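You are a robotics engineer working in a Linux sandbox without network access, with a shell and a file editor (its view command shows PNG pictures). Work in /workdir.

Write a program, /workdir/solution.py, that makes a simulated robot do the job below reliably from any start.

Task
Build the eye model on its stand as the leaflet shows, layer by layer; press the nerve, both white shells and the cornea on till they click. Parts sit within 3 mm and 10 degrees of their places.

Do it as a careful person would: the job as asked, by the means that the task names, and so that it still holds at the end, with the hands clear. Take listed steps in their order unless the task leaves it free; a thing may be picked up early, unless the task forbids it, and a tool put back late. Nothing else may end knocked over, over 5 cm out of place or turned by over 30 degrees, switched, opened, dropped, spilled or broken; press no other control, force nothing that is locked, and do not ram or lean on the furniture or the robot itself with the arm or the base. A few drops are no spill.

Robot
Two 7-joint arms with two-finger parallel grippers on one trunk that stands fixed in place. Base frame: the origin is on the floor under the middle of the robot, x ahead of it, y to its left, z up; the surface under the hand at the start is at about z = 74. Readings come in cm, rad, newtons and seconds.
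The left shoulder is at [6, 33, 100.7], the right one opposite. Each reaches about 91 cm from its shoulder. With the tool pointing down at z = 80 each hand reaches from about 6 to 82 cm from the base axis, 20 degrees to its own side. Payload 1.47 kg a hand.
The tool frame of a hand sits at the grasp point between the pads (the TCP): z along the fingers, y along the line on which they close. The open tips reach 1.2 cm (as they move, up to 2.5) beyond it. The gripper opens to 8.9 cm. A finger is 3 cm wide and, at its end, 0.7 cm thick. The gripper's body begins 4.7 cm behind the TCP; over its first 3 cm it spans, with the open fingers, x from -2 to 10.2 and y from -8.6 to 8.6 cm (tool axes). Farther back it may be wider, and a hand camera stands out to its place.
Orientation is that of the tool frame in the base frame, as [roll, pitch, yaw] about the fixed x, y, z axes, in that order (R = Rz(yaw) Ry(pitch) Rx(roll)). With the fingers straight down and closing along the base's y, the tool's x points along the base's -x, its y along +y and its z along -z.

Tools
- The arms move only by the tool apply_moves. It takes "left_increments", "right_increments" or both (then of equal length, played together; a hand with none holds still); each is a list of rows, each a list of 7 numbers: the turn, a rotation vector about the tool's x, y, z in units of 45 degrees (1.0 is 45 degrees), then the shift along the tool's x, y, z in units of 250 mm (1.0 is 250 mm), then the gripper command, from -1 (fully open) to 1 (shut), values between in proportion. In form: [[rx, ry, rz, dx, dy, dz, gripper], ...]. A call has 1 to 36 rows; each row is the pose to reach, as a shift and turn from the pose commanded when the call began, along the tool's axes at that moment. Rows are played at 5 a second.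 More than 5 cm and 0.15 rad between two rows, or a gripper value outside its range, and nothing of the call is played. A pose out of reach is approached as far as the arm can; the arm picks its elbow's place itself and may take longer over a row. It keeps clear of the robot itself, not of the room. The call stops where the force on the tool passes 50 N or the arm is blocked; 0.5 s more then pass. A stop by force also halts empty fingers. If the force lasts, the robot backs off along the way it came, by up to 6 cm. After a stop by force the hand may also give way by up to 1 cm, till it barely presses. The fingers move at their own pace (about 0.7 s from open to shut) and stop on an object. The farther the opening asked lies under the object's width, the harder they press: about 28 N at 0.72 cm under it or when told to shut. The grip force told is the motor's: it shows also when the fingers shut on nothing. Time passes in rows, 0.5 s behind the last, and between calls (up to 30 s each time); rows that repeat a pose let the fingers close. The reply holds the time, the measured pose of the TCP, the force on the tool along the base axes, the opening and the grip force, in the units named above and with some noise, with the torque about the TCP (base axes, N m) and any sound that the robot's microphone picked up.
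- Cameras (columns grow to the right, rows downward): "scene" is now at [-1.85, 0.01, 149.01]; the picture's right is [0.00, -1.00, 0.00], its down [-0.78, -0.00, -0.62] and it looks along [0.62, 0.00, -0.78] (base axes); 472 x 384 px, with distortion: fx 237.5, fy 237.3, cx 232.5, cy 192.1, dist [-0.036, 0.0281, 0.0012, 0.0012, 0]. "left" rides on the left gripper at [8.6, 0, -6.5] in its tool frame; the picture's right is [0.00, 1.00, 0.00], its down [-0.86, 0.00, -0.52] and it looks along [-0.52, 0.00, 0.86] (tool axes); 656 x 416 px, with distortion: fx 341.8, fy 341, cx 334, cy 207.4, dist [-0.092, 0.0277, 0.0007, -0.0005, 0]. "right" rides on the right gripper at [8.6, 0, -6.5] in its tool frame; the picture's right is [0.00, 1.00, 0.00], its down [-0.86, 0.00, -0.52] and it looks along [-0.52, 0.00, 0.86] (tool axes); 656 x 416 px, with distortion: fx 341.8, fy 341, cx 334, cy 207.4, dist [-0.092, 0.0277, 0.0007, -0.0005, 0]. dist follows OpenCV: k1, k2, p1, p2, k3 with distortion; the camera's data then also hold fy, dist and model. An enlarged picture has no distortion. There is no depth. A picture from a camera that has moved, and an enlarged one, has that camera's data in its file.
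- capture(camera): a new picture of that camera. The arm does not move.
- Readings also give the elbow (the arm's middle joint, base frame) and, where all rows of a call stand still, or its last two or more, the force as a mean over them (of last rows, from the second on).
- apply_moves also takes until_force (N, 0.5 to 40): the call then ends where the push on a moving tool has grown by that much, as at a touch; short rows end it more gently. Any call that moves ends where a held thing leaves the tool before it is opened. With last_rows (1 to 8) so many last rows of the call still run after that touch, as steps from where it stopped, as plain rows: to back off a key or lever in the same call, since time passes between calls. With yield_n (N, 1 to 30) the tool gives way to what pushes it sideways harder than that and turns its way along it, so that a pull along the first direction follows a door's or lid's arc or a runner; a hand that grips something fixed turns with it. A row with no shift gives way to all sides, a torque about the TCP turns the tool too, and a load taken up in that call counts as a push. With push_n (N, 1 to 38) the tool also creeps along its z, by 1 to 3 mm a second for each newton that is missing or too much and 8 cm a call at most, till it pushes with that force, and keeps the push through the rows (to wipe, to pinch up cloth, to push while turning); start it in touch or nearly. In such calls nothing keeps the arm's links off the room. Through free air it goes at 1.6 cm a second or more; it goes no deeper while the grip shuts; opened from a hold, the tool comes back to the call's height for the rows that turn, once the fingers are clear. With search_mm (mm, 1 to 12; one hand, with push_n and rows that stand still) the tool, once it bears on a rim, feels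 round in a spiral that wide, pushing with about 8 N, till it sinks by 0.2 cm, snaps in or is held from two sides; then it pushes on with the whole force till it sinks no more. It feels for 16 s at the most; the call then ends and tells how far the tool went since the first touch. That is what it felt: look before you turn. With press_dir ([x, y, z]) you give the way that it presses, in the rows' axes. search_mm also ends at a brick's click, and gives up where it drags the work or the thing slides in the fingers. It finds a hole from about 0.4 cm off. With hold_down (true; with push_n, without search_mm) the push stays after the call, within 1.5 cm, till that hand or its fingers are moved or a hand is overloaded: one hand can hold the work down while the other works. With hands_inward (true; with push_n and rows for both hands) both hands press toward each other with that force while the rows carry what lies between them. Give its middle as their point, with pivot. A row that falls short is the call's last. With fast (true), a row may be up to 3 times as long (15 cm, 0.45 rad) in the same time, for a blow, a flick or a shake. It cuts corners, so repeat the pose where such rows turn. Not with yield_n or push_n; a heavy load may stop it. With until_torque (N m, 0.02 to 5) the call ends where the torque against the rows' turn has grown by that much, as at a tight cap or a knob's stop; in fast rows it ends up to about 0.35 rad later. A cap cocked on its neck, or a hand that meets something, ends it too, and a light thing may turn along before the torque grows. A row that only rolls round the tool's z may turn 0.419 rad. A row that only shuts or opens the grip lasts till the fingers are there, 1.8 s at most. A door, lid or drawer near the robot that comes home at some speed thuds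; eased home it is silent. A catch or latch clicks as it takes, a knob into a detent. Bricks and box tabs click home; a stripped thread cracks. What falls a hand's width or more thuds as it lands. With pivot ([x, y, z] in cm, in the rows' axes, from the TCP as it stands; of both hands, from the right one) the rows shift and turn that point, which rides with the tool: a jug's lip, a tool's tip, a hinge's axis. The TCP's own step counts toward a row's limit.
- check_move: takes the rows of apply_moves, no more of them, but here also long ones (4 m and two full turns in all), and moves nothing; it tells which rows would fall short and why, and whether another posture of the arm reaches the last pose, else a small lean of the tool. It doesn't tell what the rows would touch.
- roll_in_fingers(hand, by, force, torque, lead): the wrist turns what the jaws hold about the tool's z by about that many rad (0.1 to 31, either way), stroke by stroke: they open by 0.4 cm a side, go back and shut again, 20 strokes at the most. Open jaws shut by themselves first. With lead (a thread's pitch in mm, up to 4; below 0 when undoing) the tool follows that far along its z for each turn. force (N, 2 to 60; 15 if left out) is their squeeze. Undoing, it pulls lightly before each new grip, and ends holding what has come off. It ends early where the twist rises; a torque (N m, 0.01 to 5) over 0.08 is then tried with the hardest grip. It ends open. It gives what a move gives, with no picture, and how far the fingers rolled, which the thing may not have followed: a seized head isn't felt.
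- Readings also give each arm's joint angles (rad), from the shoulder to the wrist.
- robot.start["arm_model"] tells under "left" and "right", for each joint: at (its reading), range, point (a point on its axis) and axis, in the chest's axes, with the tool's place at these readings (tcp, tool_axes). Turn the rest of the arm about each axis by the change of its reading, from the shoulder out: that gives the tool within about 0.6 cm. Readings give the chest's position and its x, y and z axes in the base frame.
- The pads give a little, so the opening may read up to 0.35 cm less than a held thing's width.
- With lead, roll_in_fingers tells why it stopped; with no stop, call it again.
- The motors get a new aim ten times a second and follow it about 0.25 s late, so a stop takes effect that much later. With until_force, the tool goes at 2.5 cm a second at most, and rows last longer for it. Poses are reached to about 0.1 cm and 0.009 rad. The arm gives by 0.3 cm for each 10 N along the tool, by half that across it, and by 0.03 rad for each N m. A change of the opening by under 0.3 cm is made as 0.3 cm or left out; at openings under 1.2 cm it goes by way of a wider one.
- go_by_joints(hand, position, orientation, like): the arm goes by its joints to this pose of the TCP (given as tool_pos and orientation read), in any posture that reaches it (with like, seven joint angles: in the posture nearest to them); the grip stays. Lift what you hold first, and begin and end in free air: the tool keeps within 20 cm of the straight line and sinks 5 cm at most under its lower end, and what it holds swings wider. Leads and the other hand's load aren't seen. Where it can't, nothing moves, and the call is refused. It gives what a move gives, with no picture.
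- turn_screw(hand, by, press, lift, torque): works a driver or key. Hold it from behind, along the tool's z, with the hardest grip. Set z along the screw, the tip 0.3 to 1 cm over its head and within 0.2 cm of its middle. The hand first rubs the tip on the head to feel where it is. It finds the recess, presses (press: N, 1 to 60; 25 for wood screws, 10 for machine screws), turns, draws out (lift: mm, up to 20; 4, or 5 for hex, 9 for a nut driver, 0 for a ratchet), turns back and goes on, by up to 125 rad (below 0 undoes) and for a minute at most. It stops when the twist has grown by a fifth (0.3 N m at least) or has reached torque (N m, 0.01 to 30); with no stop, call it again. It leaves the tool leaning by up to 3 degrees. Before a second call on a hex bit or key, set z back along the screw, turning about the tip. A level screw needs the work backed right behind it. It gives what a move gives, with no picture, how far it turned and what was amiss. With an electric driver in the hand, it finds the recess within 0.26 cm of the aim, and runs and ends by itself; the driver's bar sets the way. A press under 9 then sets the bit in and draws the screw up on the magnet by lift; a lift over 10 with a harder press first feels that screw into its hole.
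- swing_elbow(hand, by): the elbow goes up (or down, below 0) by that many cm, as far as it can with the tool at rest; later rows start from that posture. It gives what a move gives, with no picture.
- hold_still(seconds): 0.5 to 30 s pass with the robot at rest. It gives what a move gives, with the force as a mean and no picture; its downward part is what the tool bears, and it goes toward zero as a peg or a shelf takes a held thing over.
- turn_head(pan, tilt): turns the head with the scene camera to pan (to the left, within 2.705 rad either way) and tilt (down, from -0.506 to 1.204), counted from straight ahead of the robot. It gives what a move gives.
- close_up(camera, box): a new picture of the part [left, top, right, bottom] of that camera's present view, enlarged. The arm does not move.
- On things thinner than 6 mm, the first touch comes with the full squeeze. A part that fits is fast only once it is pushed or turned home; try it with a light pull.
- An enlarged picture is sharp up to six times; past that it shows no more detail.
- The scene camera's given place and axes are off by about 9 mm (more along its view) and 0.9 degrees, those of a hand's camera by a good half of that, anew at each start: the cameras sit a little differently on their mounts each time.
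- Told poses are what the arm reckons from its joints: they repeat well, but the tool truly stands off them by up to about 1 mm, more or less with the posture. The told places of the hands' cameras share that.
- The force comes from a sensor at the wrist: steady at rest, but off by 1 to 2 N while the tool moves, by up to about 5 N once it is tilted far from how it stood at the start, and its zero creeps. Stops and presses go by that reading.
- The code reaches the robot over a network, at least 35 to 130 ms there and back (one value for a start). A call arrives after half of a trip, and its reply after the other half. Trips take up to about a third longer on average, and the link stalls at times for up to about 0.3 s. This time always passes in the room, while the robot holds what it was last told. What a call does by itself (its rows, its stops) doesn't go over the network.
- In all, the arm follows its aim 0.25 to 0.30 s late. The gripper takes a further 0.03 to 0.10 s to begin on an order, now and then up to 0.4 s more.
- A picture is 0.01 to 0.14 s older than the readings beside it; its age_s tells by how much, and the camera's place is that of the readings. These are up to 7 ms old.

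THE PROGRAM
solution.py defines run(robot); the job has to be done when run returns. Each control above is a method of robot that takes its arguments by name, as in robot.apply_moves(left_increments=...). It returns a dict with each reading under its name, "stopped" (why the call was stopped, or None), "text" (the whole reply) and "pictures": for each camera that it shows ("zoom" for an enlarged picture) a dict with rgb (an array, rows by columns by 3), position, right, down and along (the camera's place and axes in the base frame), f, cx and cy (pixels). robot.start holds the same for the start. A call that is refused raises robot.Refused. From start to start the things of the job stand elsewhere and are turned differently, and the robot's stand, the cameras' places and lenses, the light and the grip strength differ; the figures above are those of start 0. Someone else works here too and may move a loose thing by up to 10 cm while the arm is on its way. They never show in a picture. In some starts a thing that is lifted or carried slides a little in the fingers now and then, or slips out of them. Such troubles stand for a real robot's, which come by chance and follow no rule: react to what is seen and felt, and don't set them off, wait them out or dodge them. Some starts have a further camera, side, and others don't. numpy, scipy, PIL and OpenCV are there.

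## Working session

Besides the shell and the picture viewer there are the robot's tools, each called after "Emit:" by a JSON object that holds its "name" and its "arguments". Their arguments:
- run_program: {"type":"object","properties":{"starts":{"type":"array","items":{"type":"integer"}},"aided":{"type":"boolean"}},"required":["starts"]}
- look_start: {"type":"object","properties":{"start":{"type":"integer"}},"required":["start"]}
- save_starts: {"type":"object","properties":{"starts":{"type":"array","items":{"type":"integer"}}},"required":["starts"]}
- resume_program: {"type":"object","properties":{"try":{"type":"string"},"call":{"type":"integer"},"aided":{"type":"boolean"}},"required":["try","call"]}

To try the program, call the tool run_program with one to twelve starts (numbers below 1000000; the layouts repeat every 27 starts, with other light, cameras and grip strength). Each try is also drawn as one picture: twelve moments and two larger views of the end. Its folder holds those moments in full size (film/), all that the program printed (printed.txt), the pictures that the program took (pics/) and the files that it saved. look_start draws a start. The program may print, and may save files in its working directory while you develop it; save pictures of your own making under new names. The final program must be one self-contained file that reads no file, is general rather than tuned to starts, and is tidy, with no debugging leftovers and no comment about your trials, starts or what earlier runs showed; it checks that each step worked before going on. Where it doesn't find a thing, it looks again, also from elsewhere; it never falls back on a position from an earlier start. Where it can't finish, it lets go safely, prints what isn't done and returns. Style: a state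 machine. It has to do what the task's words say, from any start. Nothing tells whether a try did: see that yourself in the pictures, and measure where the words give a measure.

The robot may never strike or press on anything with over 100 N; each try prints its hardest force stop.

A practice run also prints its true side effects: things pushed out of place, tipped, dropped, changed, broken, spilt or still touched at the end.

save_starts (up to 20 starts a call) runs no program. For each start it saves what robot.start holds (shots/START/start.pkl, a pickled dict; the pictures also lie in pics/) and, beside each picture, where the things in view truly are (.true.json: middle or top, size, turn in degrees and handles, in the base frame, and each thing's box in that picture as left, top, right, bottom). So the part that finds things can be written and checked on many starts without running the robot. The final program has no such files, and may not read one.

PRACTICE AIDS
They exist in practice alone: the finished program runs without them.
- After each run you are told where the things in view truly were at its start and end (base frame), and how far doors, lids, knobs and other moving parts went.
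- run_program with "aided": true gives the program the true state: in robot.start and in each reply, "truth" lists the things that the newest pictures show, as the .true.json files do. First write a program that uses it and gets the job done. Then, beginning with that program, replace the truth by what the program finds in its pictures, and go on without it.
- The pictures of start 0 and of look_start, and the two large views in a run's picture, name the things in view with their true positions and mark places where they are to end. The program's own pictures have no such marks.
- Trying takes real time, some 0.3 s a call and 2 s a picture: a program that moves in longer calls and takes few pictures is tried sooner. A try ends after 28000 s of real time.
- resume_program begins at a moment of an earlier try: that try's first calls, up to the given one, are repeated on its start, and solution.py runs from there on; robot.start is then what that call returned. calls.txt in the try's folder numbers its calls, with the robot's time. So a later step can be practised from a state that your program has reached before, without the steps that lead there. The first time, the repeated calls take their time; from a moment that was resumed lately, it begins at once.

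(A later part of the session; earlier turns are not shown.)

```bash
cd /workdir
n=$(grep -n "put down" runs/029_start1013/dev.txt | sed -n 2p | cut -d: -f1); tail -n +$((n-6)) runs/029_start1013/dev.txt | grep -E "grasp|shut|put down|inspect iris|found iris|still|DROP" | head -14 | cut -c1-190; grep -h "put down" runs/02[0-3]*/dev.txt runs/01[5-9]*/dev.txt | tr -d '[]' | awk '$19>-0.45{printf "%s/%s ", $19, $16}'
```

```text
1231 #608 grasp 81.69 [1.21 0.00 2.44] [0.57 -0.00 0.82] [-0.13 -0.53 -0.84] 265.28 4.20 [0.57 0.38 -0.33 2.12 0.95 0.91 0.87]
1231 #609 still [0.09 0.14 -0.05] 0.91
1238 #612 shut [0.07 -0.02 -0.02] 2.72 27.20 [-0.90 0.20 2.80]
1250 #619 put down 78.63 [43.27 12.53 78.79] [-0.45 -0.80 0.39] drop 3.59 [0.02 0.03 0.96] [-0.49 -0.85 -0.17] [-0.07 0.84 0.01 1.83 0.96 1.66 -2.75]
1260 #627 inspect iris [0.04 0.27 -0.96] 0.48 0.00 at [41.6 10.5 75.9] t164 err [-1.78 -2.05 -2.86] tilt 67
1276 #644 found iris 0.82 at [42.5 11.5 75.8] t6 err [-0.86 -1.09 -3.04] tilt 67
1302 #650 inspect iris [0.02 0.02 -1.00] 0.83 0.58 at [42.3 10.6 74.4] t178 err [-1.08 -2.00 -4.36] tilt 67
1311 #653 grasp 64.09 [-1.49 0.00 2.33] [-0.97 0.00 0.26] [-0.48 -0.83 -0.29] 59.53 4.20 [-0.09 0.68 0.11 1.98 0.94 1.49 -2.71]
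1311 #654 still [0.09 0.09 -0.10] 0.80
1317 #657 shut [-0.02 0.01 0.52] 1.73 0.00 [0.20 0.00 -0.20]
1327 #665 inspect iris [0.03 0.01 -1.00] 0.83 0.58 at [42.3 10.6 74.4] t178 err [-1.06 -2.00 -4.41] tilt 67
1335 #668 grasp 65.55 [-1.49 0.00 2.33] [-0.97 0.00 0.26] [-0.48 -0.83 -0.28] 59.34 4.20 [-0.14 0.68 0.17 2.00 0.92 1.47 -2.70]
1335 #669 still [0.06 0.09 -0.05] 0.80
1342 #672 shut [-0.02 0.01 0.60] 1.73 0.10 [-0.10 -0.10 -0.10]
-0.26/0.27 -0.34/0.06 -0.26/0.10 
```

View /workdir/runs/029_start1013/film.png

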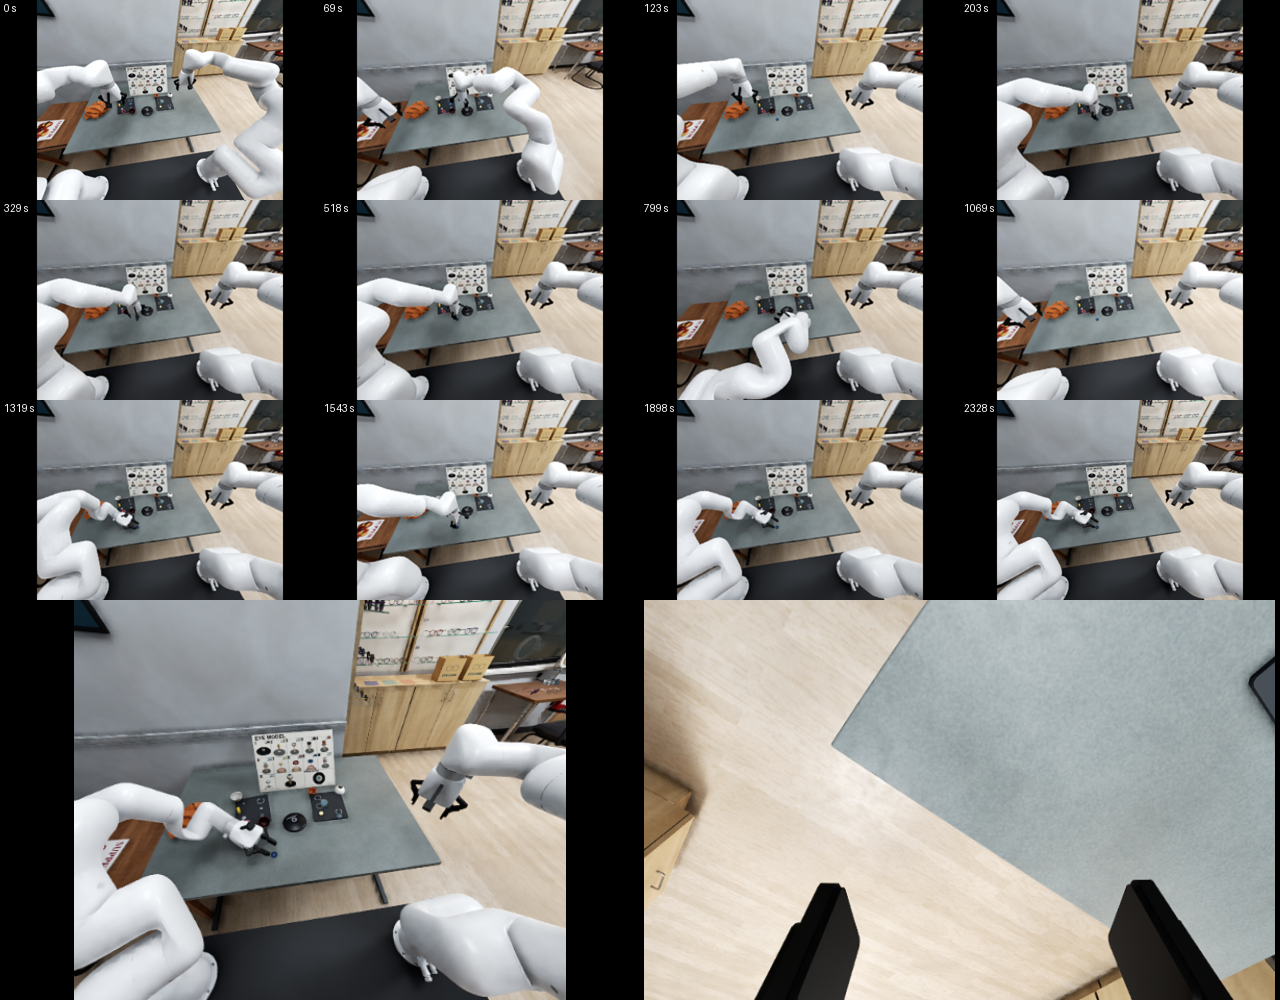

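```bash
cd /workdir && ls && wc -l src/*.py final_v1.py && cat mkfinal.py && cat build.sh && cat ed.py
```

```text
M6.pkl
M8.pkl
__pycache__
ba.py
ba2.py
ba3.pkl
ba3.py
build.sh
cache
clicks.py
col.py
dev.py
dev0.py
ed.py
exp
final.py
final_v1.py
fing.py
fing2.py
flow.sh
gs.py
irisflow.sh
kin.py
m9.pkl
mkfinal.py
mkresume.py
mont.py
mounts5.pkl
pics
pics.py
poses5.pkl
runs
seq.py
sheet_events.py
sheet_last.py
sheet_run.py
sheet_verify.py
shots
showlog.py
solution.py
src
src_ctx3
src_ctx5a
src_ctx6a
src_ctx6b
src_ctx6c
src_ctx7a
src_ctx8a
src_ctx8b
src_ctx8c
start0
sumlog.py
t1.py
t10.py
t11.py
t12.py
t13.py
t14.py
t15.py
t16.py
t17.py
t18.py
t19.py
t2.py
t20.py
t21.py
t22.py
t23.py
t24.py
t25.py
t26.py
t27.py
t28.py
t29.py
t3.py
t30.py
t31.py
t32.py
t33.py
t34.py
t35.py
t36.py
t37.py
t38.py
t39.py
t4.py
t40.py
t41.py
t42.py
t43.py
t44.py
t5.py
t6.py
t7.py
t8.py
t9.py
tr.py
unused.py
v
wide.py
   108 src/10_geometry.py
   187 src/20_shapes.py
   103 src/30_view.py
   257 src/32_fit.py
   163 src/34_survey.py
   165 src/36_scene.py
   222 src/40_hand.py
   287 src/50_plan.py
   466 src/60_job.py
  1906 final_v1.py
  3864 total
"""Builds the clean solution.py from src/."""
import glob, re, ast, sys
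text = "".join(open(f).read() for f in sorted(glob.glob("/workdir/src/*.py")))
text = "".join(l for l in text.splitlines(True) if not l.rstrip().endswith("#dev"))
text = text.replace("Refused) as e:", "Refused):")
text = re.sub(r"\n{4,}", "\n\n\n", text).rstrip() + "\n"
ast.parse(text)
assert "log(" not in text.replace("np.log(", "").replace("log(red", "").replace("log(green", "")
open(sys.argv[1] if len(sys.argv) > 1 else "/workdir/solution.py", "w").write(text)
print(len(text.splitlines()), "lines")
#!/bin/bash
# build.sh [extra files]: concatenates the sources (or the given list) into solution.py
cd /workdir; cat "$@" > solution.py; python -m py_compile solution.py && wc -l solution.py
def sub(f,a,b):
    f='/workdir/src/'+[x for x in __import__('os').listdir('/workdir/src') if x.startswith(str(f))][0] if isinstance(f,int) else f
    s=open(f).read(); assert s.count(a)==1,(f,a,s.count(a)); open(f,'w').write(s.replace(a,b))
def between(f,a,b,new):
    f='/workdir/src/'+[x for x in __import__('os').listdir('/workdir/src') if x.startswith(str(f))][0]
    s=open(f).read(); assert s.count(a)==1,(a,s.count(a)); i=s.index(a); j=s.index(b,i+1) if b else len(s); open(f,'w').write(s[:i]+new+s[j:])
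```

```bash
cd /workdir && cat src/50_plan.py
```

```text
# ---------------------------------------------------------------- planning

STEEPEST = 57.0  # degrees that the tool may lean from straight down to take or to fit a part
HOPELESS = 170.0  # grasps that cost more aren't tried


@functools.lru_cache(None)
def finger_points(opening, margin=0.0):
    """Points on the fingers in the tool frame; a margin makes them wider and thicker, but no longer."""
    x, out, behind = grid(np.linspace(-1, 1, 9), (0, 0.5, 1), (0, 0.5, 1.2, 2.2, 3.2, 4.2, 5.2)).reshape(-1, 3).T
    y = opening / 2 + out * (finger_thickness(behind) + margin)
    finger = np.column_stack([x * (PAD + margin), y, tip_depth(opening) - behind])
    return np.vstack([finger, finger * (1, -1, 1)])


@functools.lru_cache(None)
def body_points(opening):
    """Points on the rest of the hand, which is taken as three boxes: its body, its camera and its wrist."""
    span, faces = max(opening / 2 + 4.2, 6.0), []
    boxes = ((-2, -span, -11), (2, span, -4.7)), ((2, -3, -10), (10.2, 3, -4.7)), ((-4.4, -4.4, -30), (4.4, 4.4, -11))
    for low, high in boxes:
        points = grid(*[np.linspace(a, b, int((b - a) / 1.8) + 2) for a, b in zip(low, high)]).reshape(-1, 3)
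        faces.append(points[((points == low) | (points == high)).any(1)])
    return np.vstack(faces)


def hand_room(scene, pose, opening):
    """The room round the hand; its body counts as a centimetre thicker than it is."""
    opening = round(opening, 1)
    return min(scene.room(pose @ finger_points(opening)), scene.room(pose @ body_points(opening)) - 1.0)


def crowding(room, enough=0.8):
    """A cost that grows as the room round the hand shrinks, and steeply once there is none."""
    return 10 * max(enough - room, 0) + 300 * max(0.1 - room, 0)


def body_crowding(scene, pose, opening):
    return crowding(scene.room(pose @ body_points(round(opening, 1))) - 0.5, 1.3)


def strain(hand, pose):
    """A cost for how near the pose is to what the arm can't do."""
    wound, lean = hand.winding(pose)
    spare = hand.spare_reach(pose)
    if spare < 0.6 or not 12 < wound < 348:
        return np.inf
    return (2 * max(3 - spare, 0) + 100 * max(0.35 - hand.wrist_bend(pose), 0)
            + 0.02 * abs(wound - 45) + 0.2 * max(25 - wound, 0) + 0.08 * np.degrees(norm(lean)))


def cheapest_first(options, extra_cost, limit=70.0):
    """Gives (cost, option) in order of the whole cost. The dear extra cost is worked out only where it can matter."""
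    heap = [(cost, k, False) for k, (cost, _) in enumerate(options) if cost < limit]
    heapq.heapify(heap)
    while heap and heap[0][0] < limit:
        cost, k, whole = heapq.heappop(heap)
        if whole:
            yield cost, options[k][1]
        else:
            heapq.heappush(heap, (cost + extra_cost(options[k][1]), k, True))


def approach(pose):
    """The way out of a grasp: upward, between the pads."""
    return square_to(UP, pose.axes[:, 1])


def raised(hand, pose, by):
    """The pose lifted, and drawn in towards the shoulder where the arm would be too short."""
    lifted = pose.shifted(approach(pose) * by)
    return lifted.shifted(unit(level(hand.shoulder - pose.at)) * 1.2 * max(0.8 - hand.spare_reach(lifted), 0))


def lookouts(scene, hand, body, apart_from):
    """Poses, with their costs, from which the hand's camera sees the body, away from the given eyes."""
    options, distance = [], 17 + body.shape.reach
    for yaw, lean in itertools.product(range(0, 360, 15), (0, 12, 24)):
        axes = tool_axes(yaw, lean)
        pose = Pose(body.centre - axes @ (CAMERA @ (UP * distance)), axes)
        if all(norm(pose @ CAMERA.at - eye) > 0.42 * distance for eye in apart_from):
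            options.append((strain(hand, pose), pose))

    def extra_cost(pose):
        hidden = 0 if scene.is_on_model(body) else 1 - share_seen(body, hand.outlook(pose), scene.others(body.name))
        return crowding(hand_room(scene, pose, WIDEST), 2.0) + 30 * max(hidden - 0.1, 0)

    return cheapest_first(options, extra_cost)


def placements(scene, hand, part, held):
    """Poses of the hand, with their costs, that bring what it holds into its seat."""
    tilted, options = swing(FINGERS_DOWN @ held.axis, UP) @ FINGERS_DOWN, []
    for yaw in range(0, 360, 10) if angle(held.axis, -UP) < STEEPEST else ():
        axes = turn(UP, yaw) @ tilted
        pose = Pose(scene.seat(part).centre - axes @ held.centre, axes)
        options.append((strain(hand, pose) + strain(hand, pose.shifted(UP * 3)) / 4, pose))

    def extra_cost(pose):
        height = release_height(scene, part, pose)
        return 8 * height + 150 * max(height - part.drop - 0.1, 0) + body_crowding(scene, pose, part.width)

    return cheapest_first(options, extra_cost)


def release_height(scene, part, pose):
    """How far over the pose the fingers can open without touching anything."""
    fingers = np.vstack([finger_points(round(part.width + gap, 1)) for gap in (-0.2, 0.5)])
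    height = 0.0
    while height < 3:
        missing = 0.05 - scene.room(pose @ fingers + UP * height, part.name)
        if missing <= 0.005:
            break
        height += max(missing, 0.03)
    return height


def viewpoint(scene, hand, part, goal):
    """A pose little over the goal from which the camera sees the model past the held part."""
    def shown(pose):
        view, held = hand.outlook(pose), [pose @ hand.held]
        return min(share_seen(scene.guide(part), view, held), share_seen(scene.model(), view, held), 0.55)

    back = -unit(level(goal.axes[:, 0]))
    poses = [raised(hand, goal.shifted(back * aside), up) for up, aside in ((3.5, 0), (6, 0), (8, 0), (4, 5), (4, 8))]
    return max(poses, key=shown)


def free_places(scene, hand, part):
    """A few places on the bare table, with their costs, where the part can be put down."""
    free = scene.bare.copy()
    for body in scene.others(part.name):
        free &= distances(body.centre) > body.shape.reach
    costs = (5 * np.maximum(part.shape.reach + 4 - inside(free), 0) + 0.3 * np.abs(distances(hand.shoulder) - 50)
             + 0.15 * distances(hand.pose.at))
    places = []
    for _ in range(4):
        place = vec(*MAP[np.unravel_index(costs.argmin(), costs.shape)], scene.table)
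        places.append((costs.min(), place))
        costs[distances(place) < 9] = np.inf
    return places


def unrest(part, tilt):
    """The cost of leaving a part on the table at this tilt. The nerve can only lie."""
    if part is NERVE:
        return 0.5 * abs(tilt - 90)
    return 0.2 * tilt if tilt < part.safe_tilt else 80 + 0.1 * (180 - tilt)


@functools.lru_cache(None)
def hand_depth(lean, width):
    """How high over the table the TCP has to stay at this lean."""
    heights = tool_axes(0, lean)[2]
    return max(0.1 - (finger_points(round(width + 0.3, 1)) @ heights).min(), 0.8 - (body_points(width) @ heights).min())


def lettings(part, held):
    """For each lean of the tool over the table: the cost of letting the part go there, and the TCP's height.
    A thin part that falls on its edge bounces and rolls."""
    for lean in range(-80, 55, 5):
        body = Pose(axes=tool_axes(0, lean)) @ held
        height = max(hand_depth(lean, part.width), -body.lowest())
        yield unrest(part, body.tilt()) + (20 if part.thin else 5) * (height + body.lowest()), lean, height


def put_downs(scene, hand, part):
    """Poses, with their costs, in which to let the held part go on the table so that it can be taken better."""
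    options, places, best = [], free_places(scene, hand, part), sorted(lettings(part, hand.held))[:10]
    for (far, place), (cost, lean, height), yaw in itertools.product(places, best, range(0, 360, 15)):
        axes = tool_axes(yaw, lean)
        pose = Pose(place + UP * height - level(axes @ hand.held.centre), axes)
        options.append((far + cost + strain(hand, pose), pose))

    def extra_cost(pose):
        cost = crowding(scene.room(pose @ finger_points(round(part.width + 0.6, 1))) + 0.1, 0)
        cost += body_crowding(scene, pose, part.width) / 4
        if part is NERVE:
            body = pose @ hand.held
            next_grasp = Pose(body.at_height(part.pinch) + UP * 2.5, tool_axes(heading(body.axis), -50))
            cost += 3 * min(strain(hand, next_grasp) + body_crowding(scene, next_grasp, part.width), 20)
        return cost

    return cheapest_first(options, extra_cost, 200.0)


def holds(part):
    """Ways to hold a part: the tool's lean from its axis, the height pinched, the bite, and a cost.
    A thin part that lies upside down is reached only at its upper edge, by the corners of the pads."""
    for lean in range(-180, 180, 5):
        if abs(lean) < STEEPEST:
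            for bite in part.bites:
                yield lean, part.pinch, bite, (0.15 * abs(lean) if part is not NERVE else 0) + 10 * (part.bites[0] - bite)
        else:
            for bite in (0.55, 0.4, 0.2):
                yield lean, 0.0 if part.thin else part.shape.waist, bite, 12 * (0.55 - bite)


def grasps(scene, hand, part, body):
    """Ways to take the part, as a cost, the hand's pose and its opening, best first. Where the part can't go
    straight onto the model, the cost includes putting it down and taking it anew."""
    options, onward, width, corner = [], {}, round(part.width, 1), PAD - (0.2 if part.thin else 0.4)
    sunk = np.clip(scene.table - body.lowest(), 0, 0.3)  # an error, in the part's height as likely as in the table's
    body = body.placed(Pose(UP * sunk))
    spins = frame_on(body.axis, UP if 3 < body.tilt() < 177 else X)
    for spin, (lean, pinch, bite, cost) in itertools.product(range(0, 360, 15), holds(part)):
        axes = spins @ tool_axes(spin, lean)
        if angle(axes[:, 2], -UP) > STEEPEST + 20 * part.thin or abs(axes[2, 1]) > 0.5:
            continue
        for x in {0.0, round(-np.clip(2 * axes[2, 0], -corner, corner), 1)}:
            pose = Pose(body.at_height(pinch) - axes @ vec(x, 0, tip_depth(part.width) - bite), axes)
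            relayed = scene.relay_cost * (abs(lean) > STEEPEST)
            options.append((cost + relayed + strain(hand, pose) + abs(x) + 8 * abs(axes[2, 1]), pose))

    def widest(pose):
        """The cost of the best opening to come down with, and that opening."""
        costs = []
        for gap in (1.4, 0.7):
            thin, thick = (scene.room(pose @ finger_points(round(width + gap, 1), margin), part.name) for margin in (0, 0.4))
            costs.append((crowding(thin, 0) + 15 * max(min(thin, 0.1) - thick, 0) + 4 * (1.4 - gap), width + gap))
        return min(costs)

    def extra_cost(pose):
        cost = crowding(scene.room(pose @ finger_points(width), part.name), 0) + body_crowding(scene, pose, width + 1.4)
        if cost > 100:
            return np.inf
        held = pose.inverse() @ body
        key = (*np.round(held.centre, 2), *np.round(held.axis, 2))
        if key not in onward:
            direct = next(placements(scene, hand, part, held), (np.inf,))[0]
            relayed = scene.relay_cost * (angle(held.axis, -UP) < STEEPEST)
            onward[key] = direct if direct < relayed else relayed + min(lettings(part, held))[0]
        return cost + widest(pose)[0] + onward[key]

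    for cost, pose in cheapest_first(options, extra_cost, HOPELESS):
        yield cost, pose.shifted(-UP * sunk / 2), widest(pose)[1]


def grasp_cost(scene, hand, part):
    return next(grasps(scene, hand, part, scene.loose[part.name]), (HOPELESS,))[0]


def blocker(scene, hand, part, cost):
    """The nearest loose part, if this one would be much easier to take without its neighbours."""
    def gap(other):
        return norm(scene.loose[other.name].centre - scene.loose[part.name].centre) - other.shape.radius - part.shape.reach

    near = [other for other in PARTS if other is not part and other.name in scene.loose and gap(other) < 3]
    if cost < 2 * RELAY_COST or not near:
        return None
    cleared = copy.copy(scene)
    cleared.loose = {name: body for name, body in scene.loose.items() if all(name != other.name for other in near)}
    return min(near, key=gap) if grasp_cost(cleared, hand, part) < cost - RELAY_COST else None


def pressings(scene, hand, part):
    """Poses, with their costs, in which the fingertips lie on the part in its seat."""
    top, options = scene.seat(part).at_height(part.press_at), []
    for yaw, lean in itertools.product(range(0, 360, 15), (0, 5, 10, 15)):
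        axes = tool_axes(yaw, lean)
        pose = Pose(top - axes[:, 2] * tip_depth(part.press_opening), axes)
        options.append((strain(hand, pose) + strain(hand, pose.shifted(UP * 3)) / 4 + 2 * lean, pose))
    return cheapest_first(options, lambda pose: body_crowding(scene, pose, part.press_opening))


def routes(scene, hand, goal):
    """Ways to the goal that keep the hand, and what it holds, clear of everything."""
    opening, load = max(hand.opening, hand.asked), hand.held and hand.held.surface()

    def room(pose):
        free = hand_room(scene, pose, opening)
        return min(free, scene.room(pose @ load) + 0.5) if hand.held else free

    def waypoint(pose, height, inward):
        pose = pose.shifted(UP * max(scene.table + height - pose.at[2], 0) + unit(level(hand.shoulder - pose.at)) * inward)
        return raised(hand, pose, 0)

    enough = min(1.6, room(hand.pose) - 0.15, room(goal) - 0.15)
    ways = [[goal]]
    for inward, height in itertools.product((0, 8, 16), (8, 12, 17, 23, 30)):
        first, last = waypoint(hand.pose, height, inward), waypoint(goal, height, inward)
        ways += [[last, goal], [first, goal], [first, last, goal]]
    for way in ways:
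        if all(hand.spare_reach(pose) > 0.1 and room(pose) >= enough for pose in hand.path(way, 2.0, 10.0)):
            yield way
```

```bash
cd /workdir && cat src/60_job.py
```

```text
# ---------------------------------------------------------------- the job

PATIENCE = 10  # how often a state may be entered for one part
FIRMEST = 47.5  # newtons
# Where the left camera surveys the table from (x, y, z, lean); the last ones only when something is missing.
VANTAGES = ((44, 27, 108, -15), (50, 10, 106, -5), (36, 4, 106, -20), (40, 44, 108, -10))


class Job:
    """The state machine. Each state is a method that does one step and returns the next state."""

    def __init__(self, robot):
        self.link, self.scene = Link(robot), Scene()
        self.hands = [Hand(self.link, side) for side in HANDS]
        self.hand = self.hands[0]
        self.views, self.goal, self.obstacle, self.presses, self.misses = [], None, None, 0, 0
        self.visits, self.turns = collections.Counter(), collections.Counter()

    def run(self):
        state = self.begin
        while state and self.visits[self.scene.done, state.__name__] < PATIENCE:
            self.visits[self.scene.done, state.__name__] += 1
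            log('>', state.__name__, self.hand.side)  #dev
            try:
                state = state()
            except Slipped:
                state = self.recover
            except (Stuck, self.link.robot.Refused) as e:
                log('STUCK', repr(e)[:200], self.hand.stopped)  #dev
                state = self.regroup
        self.finish()

    @property
    def part(self):
        return self.obstacle or PARTS[self.scene.done]

    @property
    def other_hand(self):
        return self.hands[self.hand is self.hands[0]]

    def tries(self, state):
        return self.visits[self.scene.done, state.__name__]

    def best_hand(self):
        """The cost and the hand to take the part with: the nearer, unless it keeps failing or has it much harder."""
        scene, centre = self.scene, self.scene.loose[self.part.name].centre

        def effort(hand):
            return grasp_cost(scene, hand, self.part) + 10 * max(self.turns[scene.done, hand] - 1, 0), hand

        near, far = sorted(self.hands, key=lambda hand: norm(hand.shoulder - centre))
        margin = 3 + 0.6 * (norm(far.shoulder - centre) - norm(near.shoulder - centre))
        first = effort(near)
        second = effort(far) if first[0] > margin else first
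        return second if second[0] < first[0] - margin else first

    # ---- moving

    def travel(self, goal, opening=None, hand=None):
        """Takes the hand to the goal by a free way; tells whether there was one."""
        hand = hand or self.hand
        if not hand.held:
            hand.asked = min(WIDEST if opening is None else opening, WIDEST)
        for way in itertools.islice(routes(self.scene, hand, goal), 2):
            if hand.reaches(*way):
                arrived = hand.go(*way)
                if hand.stopped:
                    raise Stuck
                return arrived or hand.go(goal)
            log('no reach', goal.at, len(way), hand.joints)  #dev
        return False

    def park(self, hand, tidy=False):
        """Takes the hand out of the way. There its arm is set straight again if the elbow has wandered."""
        goal = Pose((38, 45 * hand.sign, 100), tool_axes(50 * hand.sign))
        if not hand.is_at(goal) and not self.travel(goal, hand=hand):
            hand.go(raised(hand, hand.pose, max(self.scene.table + 24 - hand.pose.at[2], 0)))
            tidy = True
        if tidy or abs(hand.joints[2]) > 0.45 or abs(hand.joints[4]) > 1:
            hand.go_by_joints(goal)

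    def use(self, hand):
        if hand is not self.hand or abs(hand.joints[2]) > 0.8:
            self.park(self.hand)
        self.hand = hand

    def let_go(self):
        hand = self.hand
        self.scene.loose[self.part.name], hand.held = hand.pose @ hand.held, None
        hand.set_fingers(self.part.width + 0.65)
        hand.withdraw(raised(hand, hand.pose, 4.0))

    def put_down(self):
        hand = self.hand
        for _, pose in itertools.islice(put_downs(self.scene, hand, self.part), 12):
            if hand.reaches(pose) and self.travel(raised(hand, pose, 2.0)):
                hand.go(pose, step=0.25, until_force=4)
                log('put down', _, (hand.pose @ hand.held).centre, (hand.pose @ hand.held).axis, 'drop', (hand.pose @ hand.held).lowest() - self.scene.table, hand.pose.at - pose.at, pose.axes[:, 2], hand.joints)  #dev
                return self.let_go()
        raise Stuck

    # ---- measuring

    def look_at(self, *bodies):
        """Enlarged pictures from two sides of the first body; a list of them for each body."""
        rounds = []
        for _ in range(2):
            eyes = [views[0].eye for views in rounds]
            poses = lookouts(self.scene, self.hand, bodies[0], eyes)
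            if any(self.travel(pose) for _, pose in itertools.islice(poses, 4)):
                rounds.append([self.hand.zoom(body, 1.8) for body in bodies])
        if not rounds:
            raise Stuck
        return [list(views) for views in zip(*rounds)]

    def overview(self, hand):
        """Wide pictures of the hand's side of the table."""
        views, again = [], self.tries(self.survey)
        for x, y, z, lean in VANTAGES[:2 if again < 2 else 4]:
            axes = tool_axes(10 * again * hand.sign, lean)
            if self.travel(Pose(vec(x, y * hand.sign, z) - axes @ CAMERA.at, axes), hand=hand):
                views.append(hand.look())
        self.park(hand)
        if views and hand.camera.white is None:
            calibrate_roughly(hand.camera, views)
            hand.camera.white = table_colour(views, self.scene.table)
        return views

    def calibrate(self, hand, wide_views):
        """Finds the camera's mount from its pictures of the fingers and the stand, and so the table's height."""
        self.use(hand)
        stand = self.scene.on_stand("stand")
        views, = self.look_at(stand)
        stand = search(stand, views, 1.5, 0)
        if stand.support > 0.5:
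            views += [view for view in wide_views if share_in_view(stand, view) > 0.9 and fit(stand, [view]).support > 0.5]
            stand = calibrate(hand.camera, [*wide_views, hand.look()], Body("stand", stand.centre), views)
            self.scene.foot = stand.at_height(0)
            self.scene.table, hand.camera.calibrated = self.scene.foot[2], True
        log('calibrated', hand.camera.mount.at, len(views), error(stand))  #dev

    def measure_held(self):
        """Finds how the part lies in the fingers. It counts as having slid only if the picture clearly says so.
        Its distance from the camera shows poorly, so that is changed only as far as a slide shows sideways too."""
        hand, others = self.hand, self.scene.others()
        view = hand.zoom(hand.pose @ hand.held, 1.0)
        guess = hand.pose @ hand.held
        still = fit(guess, [view], others, FINE[3:], (0.1, 3))
        found = search(guess, [view], 0.8, 30, others)
        if max(found.support, still.support) < 0.5:
            found = search(guess, [view], 1.2, 100, others)
        if found.support < max(still.support + 0.15, 0.55):
            found = still if still.support > 0.7 else guess
        ray, shift = unit(guess.centre - view.eye), found.centre - guess.centre
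        along = shift @ ray
        trusted = max(1.5 * norm(shift - along * ray), abs(along) - 0.45)
        centre = found.centre - ray * (along - np.clip(along, -trusted, trusted))
        hand.held = hand.pose.inverse() @ Body(found.name, centre, found.axis)
        log('held', hand.held.centre, hand.held.axis, 'along', along, found.support, still.support, hand.opening)  #dev

    def measure_seat(self):
        """The part in its seat, centred on its guide as the camera shows that now."""
        scene, hand = self.scene, self.hand
        guide = scene.guide(self.part)
        view = hand.zoom(guide, 0.8)
        found = search(guide, [view], 0.4, 0, [*scene.others(guide.name), hand.pose @ hand.held])
        ray = found.centre - view.eye
        shift = view.eye + ray * (guide.centre - view.eye)[2] / ray[2] - guide.centre
        log('guide', guide.name, shift, found.centre - guide.centre, found.support)  #dev
        sound = found.support > 0.55 and norm(shift) < 0.3
        return Body(self.part.name, scene.seat(self.part).centre + shift * sound)

    def aim(self, seat):
        """Corrects the goal for how the part lies in the fingers now."""
        held = self.hand.held
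        axes = swing(self.goal.axes @ held.axis, UP) @ self.goal.axes
        self.goal = Pose(seat.centre - axes @ held.centre, axes)

    # ---- states: finding

    def begin(self):
        for hand in self.hands:
            hand.go_by_joints(Pose((40, 30 * hand.sign, 103), tool_axes(25 * hand.sign)))
        return self.survey

    def survey(self):
        """Looks over the whole table and finds everything anew."""
        scene = self.scene
        overviews = {hand: self.overview(hand) for hand in (self.hand, self.other_hand)}
        views = [view for own in overviews.values() for view in own]
        if not views or not scene.find_model(views):
            return self.survey
        scene.boards, scene.loose = find_boards(views, scene.table, scene.foot), {}
        scene.chart(views)
        for hand, own in overviews.items():
            if own and not hand.camera.calibrated:
                self.calibrate(hand, own)
        if not all(hand.camera.calibrated for hand in self.hands):
            return self.survey
        scene.find_parts(views, [part.name for part in PARTS[scene.done:] if not (self.hand.held and part is self.part)])
        scene.chart(views)
        log('boards', *[vec(*pose.at, heading(pose.axes[:, 0])) for pose, _ in scene.boards])  #dev
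        return self.carry if self.hand.held else self.review

    def review(self):
        """After trouble, a part that lies loose on top of the model has to pass again."""
        scene, self.obstacle = self.scene, None
        body = scene.loose.get(self.part.name)
        if body is None or scene.is_on_model(body) or PARTS[scene.done - 1].clicks:
            return self.choose
        scene.done -= 1
        return self.verify

    def choose(self):
        """Turns to the next part, or first to a neighbour that leaves the fingers no room beside it."""
        scene, self.obstacle = self.scene, None
        if scene.done == len(PARTS):
            return None
        if self.part.name not in scene.loose:
            return self.survey
        cost, hand = self.best_hand()
        self.obstacle = blocker(scene, hand, self.part, cost)
        self.use(self.best_hand()[1] if self.obstacle else hand)
        self.turns[scene.done, self.hand] += 1
        log('chosen', self.part.name, cost)  #dev
        return self.inspect

    def inspect(self):
        """Measures the part from close by."""
        scene, guess = self.scene, self.scene.loose[self.part.name]
        self.views, = self.look_at(guess)
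        others = scene.others(guess.name)
        body = search(Body(guess.name, guess.centre) if guess.name in REVERSIBLE else guess, self.views, 1.5, 180, others)
        if norm(body.centre - guess.centre) > 1 or body.support < 0.7:
            body = max(body, search(Body(body.name, body.centre), self.views, 1.5, 180, others), key=lambda one: one.merit)
        body = right_way_up(body, self.views, others)
        log('inspect', body.name, body.axis, body.support, scene.credit(body, self.views), error(body))  #dev
        twin = Body("front shell", body.centre)
        mistaken = body.name == "back shell" and search(twin, self.views, 1.5, 180).merit > body.merit
        if mistaken or body.support < 0.5 or scene.credit(body, self.views) < 0.25:
            scene.doubts.append(guess)
            return self.survey
        scene.loose[body.name] = body
        return self.verify if norm(body.centre - scene.seat(self.part).centre) < 0.5 else self.pick

    # ---- states: taking

    def pick(self):
        """Takes the part, after a last look that it still lies there. From the model it is drawn with a light pull."""
        part, scene, hand = self.part, self.scene, self.hand
        body = scene.loose[part.name]
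        for _, pose, opening in itertools.islice(grasps(scene, hand, part, body), 12):
            hover = raised(hand, pose, 3.5)
            if hand.reaches(hover, pose) and self.travel(hover, opening + 1):
                break
        else:
            raise Stuck
        log('grasp', _, (pose.inverse() @ body).centre, (pose.inverse() @ body).axis, pose.axes[:, 2], hand.winding(pose)[0], opening, hand.joints)  #dev
        view, others = hand.zoom(body, 0.8), scene.others(body.name)
        still = fit(body, [view], others, slack=(0.15, 3))
        log('still', still.centre - body.centre, still.support)  #dev
        aside = norm(np.cross(still.centre - body.centre, unit(body.centre - view.eye)))
        if still.support < 0.6 * body.support or aside > 0.3:
            return self.inspect
        now = fit(body, [*self.views, view], others, slack=(0.3, 5))
        pose, hand.asked = pose.shifted(now.centre - body.centre), opening
        hand.go(raised(hand, pose, 1.5))
        rest = hand.force
        if part.thin and abs(now.axis[2]) > 0.98 and scene.room(pose @ finger_points(opening), part.name) < 0.5:
            # The pads get enough of its rim only if the fingertips come down on what it lies on.
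            hand.go(pose.shifted(-UP * 0.6), step=0.15, until_force=4)
            now = now.placed(Pose(UP * ((hand.pose @ finger_points(part.width))[:, 2].min() - now.lowest())))
        else:
            hand.go(pose.shifted(-UP * 0.15 * min(self.misses, 2)), step=0.3, until_force=6)
        hand.set_fingers(part.width - 1.0)
        log('shut', hand.pose.at - pose.at, hand.opening, hand._read('finger_force'), hand.force - rest)  #dev
        if abs(hand.opening - part.width + 0.1) > 0.5:
            self.misses += 1
            hand.set_fingers(opening)
            hand.withdraw(hover)
            return self.inspect
        hand.held = hand.pose.inverse() @ now
        del scene.loose[part.name]
        if scene.is_on_model(body) and hand.meets_a_hold(rest):
            self.link.clicked = part.clicks
            self.let_go()
            return self.verify
        hand.go(raised(hand, pose, 2.5), step=1.5)
        return self.carry

    def carry(self):
        """Brings the part over the model, if it is held well enough for that."""
        part, scene, hand = self.part, self.scene, self.hand
        self.measure_held()
        for cost, self.goal in itertools.islice(placements(scene, hand, part, hand.held), 0 if self.obstacle else 8):
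            affordable = cost < scene.relay_cost + 5 * self.tries(self.carry)
            if affordable and hand.reaches(self.goal) and self.travel(viewpoint(scene, hand, part, self.goal)):
                log('place', cost, release_height(scene, part, self.goal), self.goal.axes[:, 2], hand.winding(self.goal)[0], hand.pose.at - self.goal.at, hand.joints)  #dev
                return self.align
        return self.relay

    def relay(self):
        """Puts the part on the table, turned so that it can be taken better."""
        self.put_down()
        self.scene.relay_cost += 0 if self.obstacle else 8
        return self.choose

    # ---- states: placing

    def align(self):
        """Centres the part over its seat, measuring both the model and the part in the fingers."""
        part, scene, hand = self.part, self.scene, self.hand
        self.measure_held()
        if not scene.track_model([hand.zoom(scene.model(), 0.5)], [hand.pose @ hand.held]):
            return self.relocate
        seat = self.measure_seat()
        self.aim(seat)
        if norm(level(hand.pose.at - self.goal.at)) > 1:
            hand.go(raised(hand, self.goal, 3.5))
            self.measure_held()
            self.aim(seat)
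        hand.go(self.goal.shifted(UP * (1.7 + release_height(scene, part, self.goal))), step=1.0, until_force=8)
        self.measure_held()
        self.aim(seat)
        height = release_height(scene, part, self.goal)
        self.goal = self.goal.shifted(UP * height)
        if height > part.drop + 0.3 * self.tries(self.align) or not hand.go(self.goal.shifted(UP * 1.3), step=1.0):
            log('replan', height)  #dev
            hand.go(raised(hand, hand.pose, 3.0))
            return self.carry
        return self.lower

    def relocate(self):
        """Looks round for a model that isn't where it was. If it stays unseen, the part is put down before a new survey."""
        scene, hand, views = self.scene, self.hand, []
        start, back = hand.pose, -unit(level(hand.pose.axes[:, 0]))
        for aside in (7, -5):
            pose = raised(hand, start.shifted(back * aside), 4.0)
            if hand.reaches(pose) and self.travel(pose):
                views.append(hand.look())
        if views and self.tries(self.relocate) < 3 and scene.find_model(views):
            return self.carry
        scene.shun(scene.model(), 10)
        self.put_down()
        return self.survey

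    def lower(self):
        """Lowers the part into its seat. One that clicks is steered home by its chamfers, or feels for its hole."""
        part, hand = self.part, self.hand
        rest, self.link.clicked, self.presses = hand.force, False, 0
        aimed = (self.goal @ hand.held).centre[2]

        def too_high():
            return (hand.pose @ hand.held).centre[2] - aimed

        if hand.go(self.goal.shifted(UP * 0.6), step=0.2, until_force=5):
            hand.go(self.goal, step=0.15, until_force=5)
        log('lowered', hand.pose.at - self.goal.at, hand.force - rest, bool(hand.stopped))  #dev
        if too_high() > 0.3:
            self.measure_held()
        if part.clicks or too_high() > 0.25:
            hand.bear_down(12 if part.clicks else 4, rest, too_high() + 0.25)
        if too_high() > 0.45:
            hand.feel_for_hole()
            log('felt', hand.pose.at - self.goal.at, hand.force - rest)  #dev
            hand.bear_down(0, rest, 0)
        if too_high() > 0.45 and self.tries(self.lower) < 3:
            hand.withdraw(raised(hand, self.goal, 3.5))
            return self.carry
        log('seated', hand.pose.at - self.goal.at, too_high(), self.link.clicked)  #dev
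        state = self.press if part.clicks and not self.link.clicked and too_high() < 0.45 else self.verify
        self.let_go()
        return state

    def verify(self):
        """Looks at how the part sits. It is then passed, pressed or taken off again."""
        part, scene = self.part, self.scene
        self.views, model_views = self.look_at(scene.seat(part), scene.model())
        if not scene.track_model(model_views, [scene.seat(part)]):
            return self.survey
        seat, others = scene.seat(part), scene.others(part.name)
        body = scene.loose[part.name] = search(seat, self.views, 0.8, 30, others)
        credit = scene.credit(body, self.views)
        log('verify', body.name, body.centre - seat.centre, body.tilt(), body.support, credit, error(body))  #dev
        if self.link.clicked and part.clicks and norm(body.centre - seat.centre) < 0.8:
            return self.accept
        if credit < 0.55:
            askew = search(seat, self.views, 2.0, 180, others)
            if scene.credit(askew, self.views) > credit + 0.12:
                body = scene.loose[part.name] = askew
            log('askew', askew.centre - seat.centre, askew.tilt(), scene.credit(askew, self.views))  #dev
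        if scene.credit(body, self.views) < 0.3:
            return self.survey
        if part.name == "iris":
            body = scene.loose[part.name] = streaked_side_up(body, self.views, others)
        misfit = max(norm(body.centre - seat.centre) / 0.3, body.tilt() / 10)
        if not part.clicks and misfit < (1.1 if self.presses else 0.8):
            return self.accept
        return self.press if misfit < 3 and self.presses < 2 else self.pick

    def press(self):
        """Presses a part on till it clicks, or settles one that only lies in place with a light push."""
        part, scene = self.part, self.scene
        costs = {hand: next(pressings(scene, hand, part), (np.inf,))[0] + 6 * (hand is not self.hand) for hand in self.hands}
        self.use(min(costs, key=costs.get))
        hand, floor = self.hand, scene.seat(part).at_height(part.press_at)[2]
        clear = max(scene.seat(part).at_height(part.shape.height)[2] - floor, 0) + 3.0
        for _, pose in itertools.islice(pressings(scene, hand, part), 6):
            if self.travel(raised(hand, pose, clear), part.press_opening):
                break
        else:
            raise Stuck
        foot = scene.foot
        if not scene.track_model([hand.zoom(scene.model(), 0.5)], [scene.seat(part)]):
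            return self.verify
        pose = pose.shifted(scene.foot - foot)
        hand.go(pose.shifted(UP * 1.3), step=1.5)
        rest, self.presses = hand.force, self.presses + 1
        hand.go(pose.shifted(-UP * 0.2), step=0.2, until_force=3)
        log('touch', hand.pose.at - pose.at, pose.axes[:, 2])  #dev
        too_high = hand.pose.at[2] - pose.at[2]
        hand.bear_down(FIRMEST if part.clicks and too_high < 0.6 else 6, rest, too_high + 0.6)
        log('pressed', hand.pose.at - pose.at, self.link.clicked)  #dev
        hand.withdraw(raised(hand, pose, clear))
        return self.verify

    def accept(self):
        del self.scene.loose[self.part.name]
        self.scene.done, self.scene.relay_cost = self.scene.done + 1, RELAY_COST
        self.link.clicked, self.presses, self.misses = False, 0, 0
        return self.choose

    # ---- states: trouble

    def recover(self):
        """After a slip the part is looked for on the model if it fell over that, else all over the table."""
        hand = self.hand
        lost, hand.held = hand.pose @ hand.held, None
        log('SLIPPED', lost.centre, hand.opening)  #dev
        hand.withdraw(raised(hand, hand.pose, 3.0))
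        return self.verify if self.scene.is_on_model(lost) and not self.obstacle else self.survey

    def regroup(self):
        """Lifts the hand clear, sets its arm straight and looks anew, less sure of where the part lies."""
        if self.part.name in self.scene.loose:
            self.scene.doubts.append(self.scene.loose[self.part.name])
        self.turns[self.scene.done, self.hand] += 2
        self.hand.withdraw(raised(self.hand, self.hand.pose, 3.0))
        self.park(self.hand, tidy=True)
        return self.survey

    def finish(self):
        """Puts down what is still held, clears the hands and tells what isn't done."""
        faults = [f"the {part.name} isn't in place" for part in PARTS[self.scene.done:]]
        for self.hand in (self.hand, self.other_hand):
            try:
                if self.hand.held:
                    self.put_down()
                self.park(self.hand)
            except (Slipped, Stuck, self.link.robot.Refused):
                faults.append(f"the {self.hand.side} hand couldn't be cleared")
        print("Not done: " + "; ".join(faults) + "." if faults else "The eye model is built.")


def run(robot):
    Job(robot).run()
```

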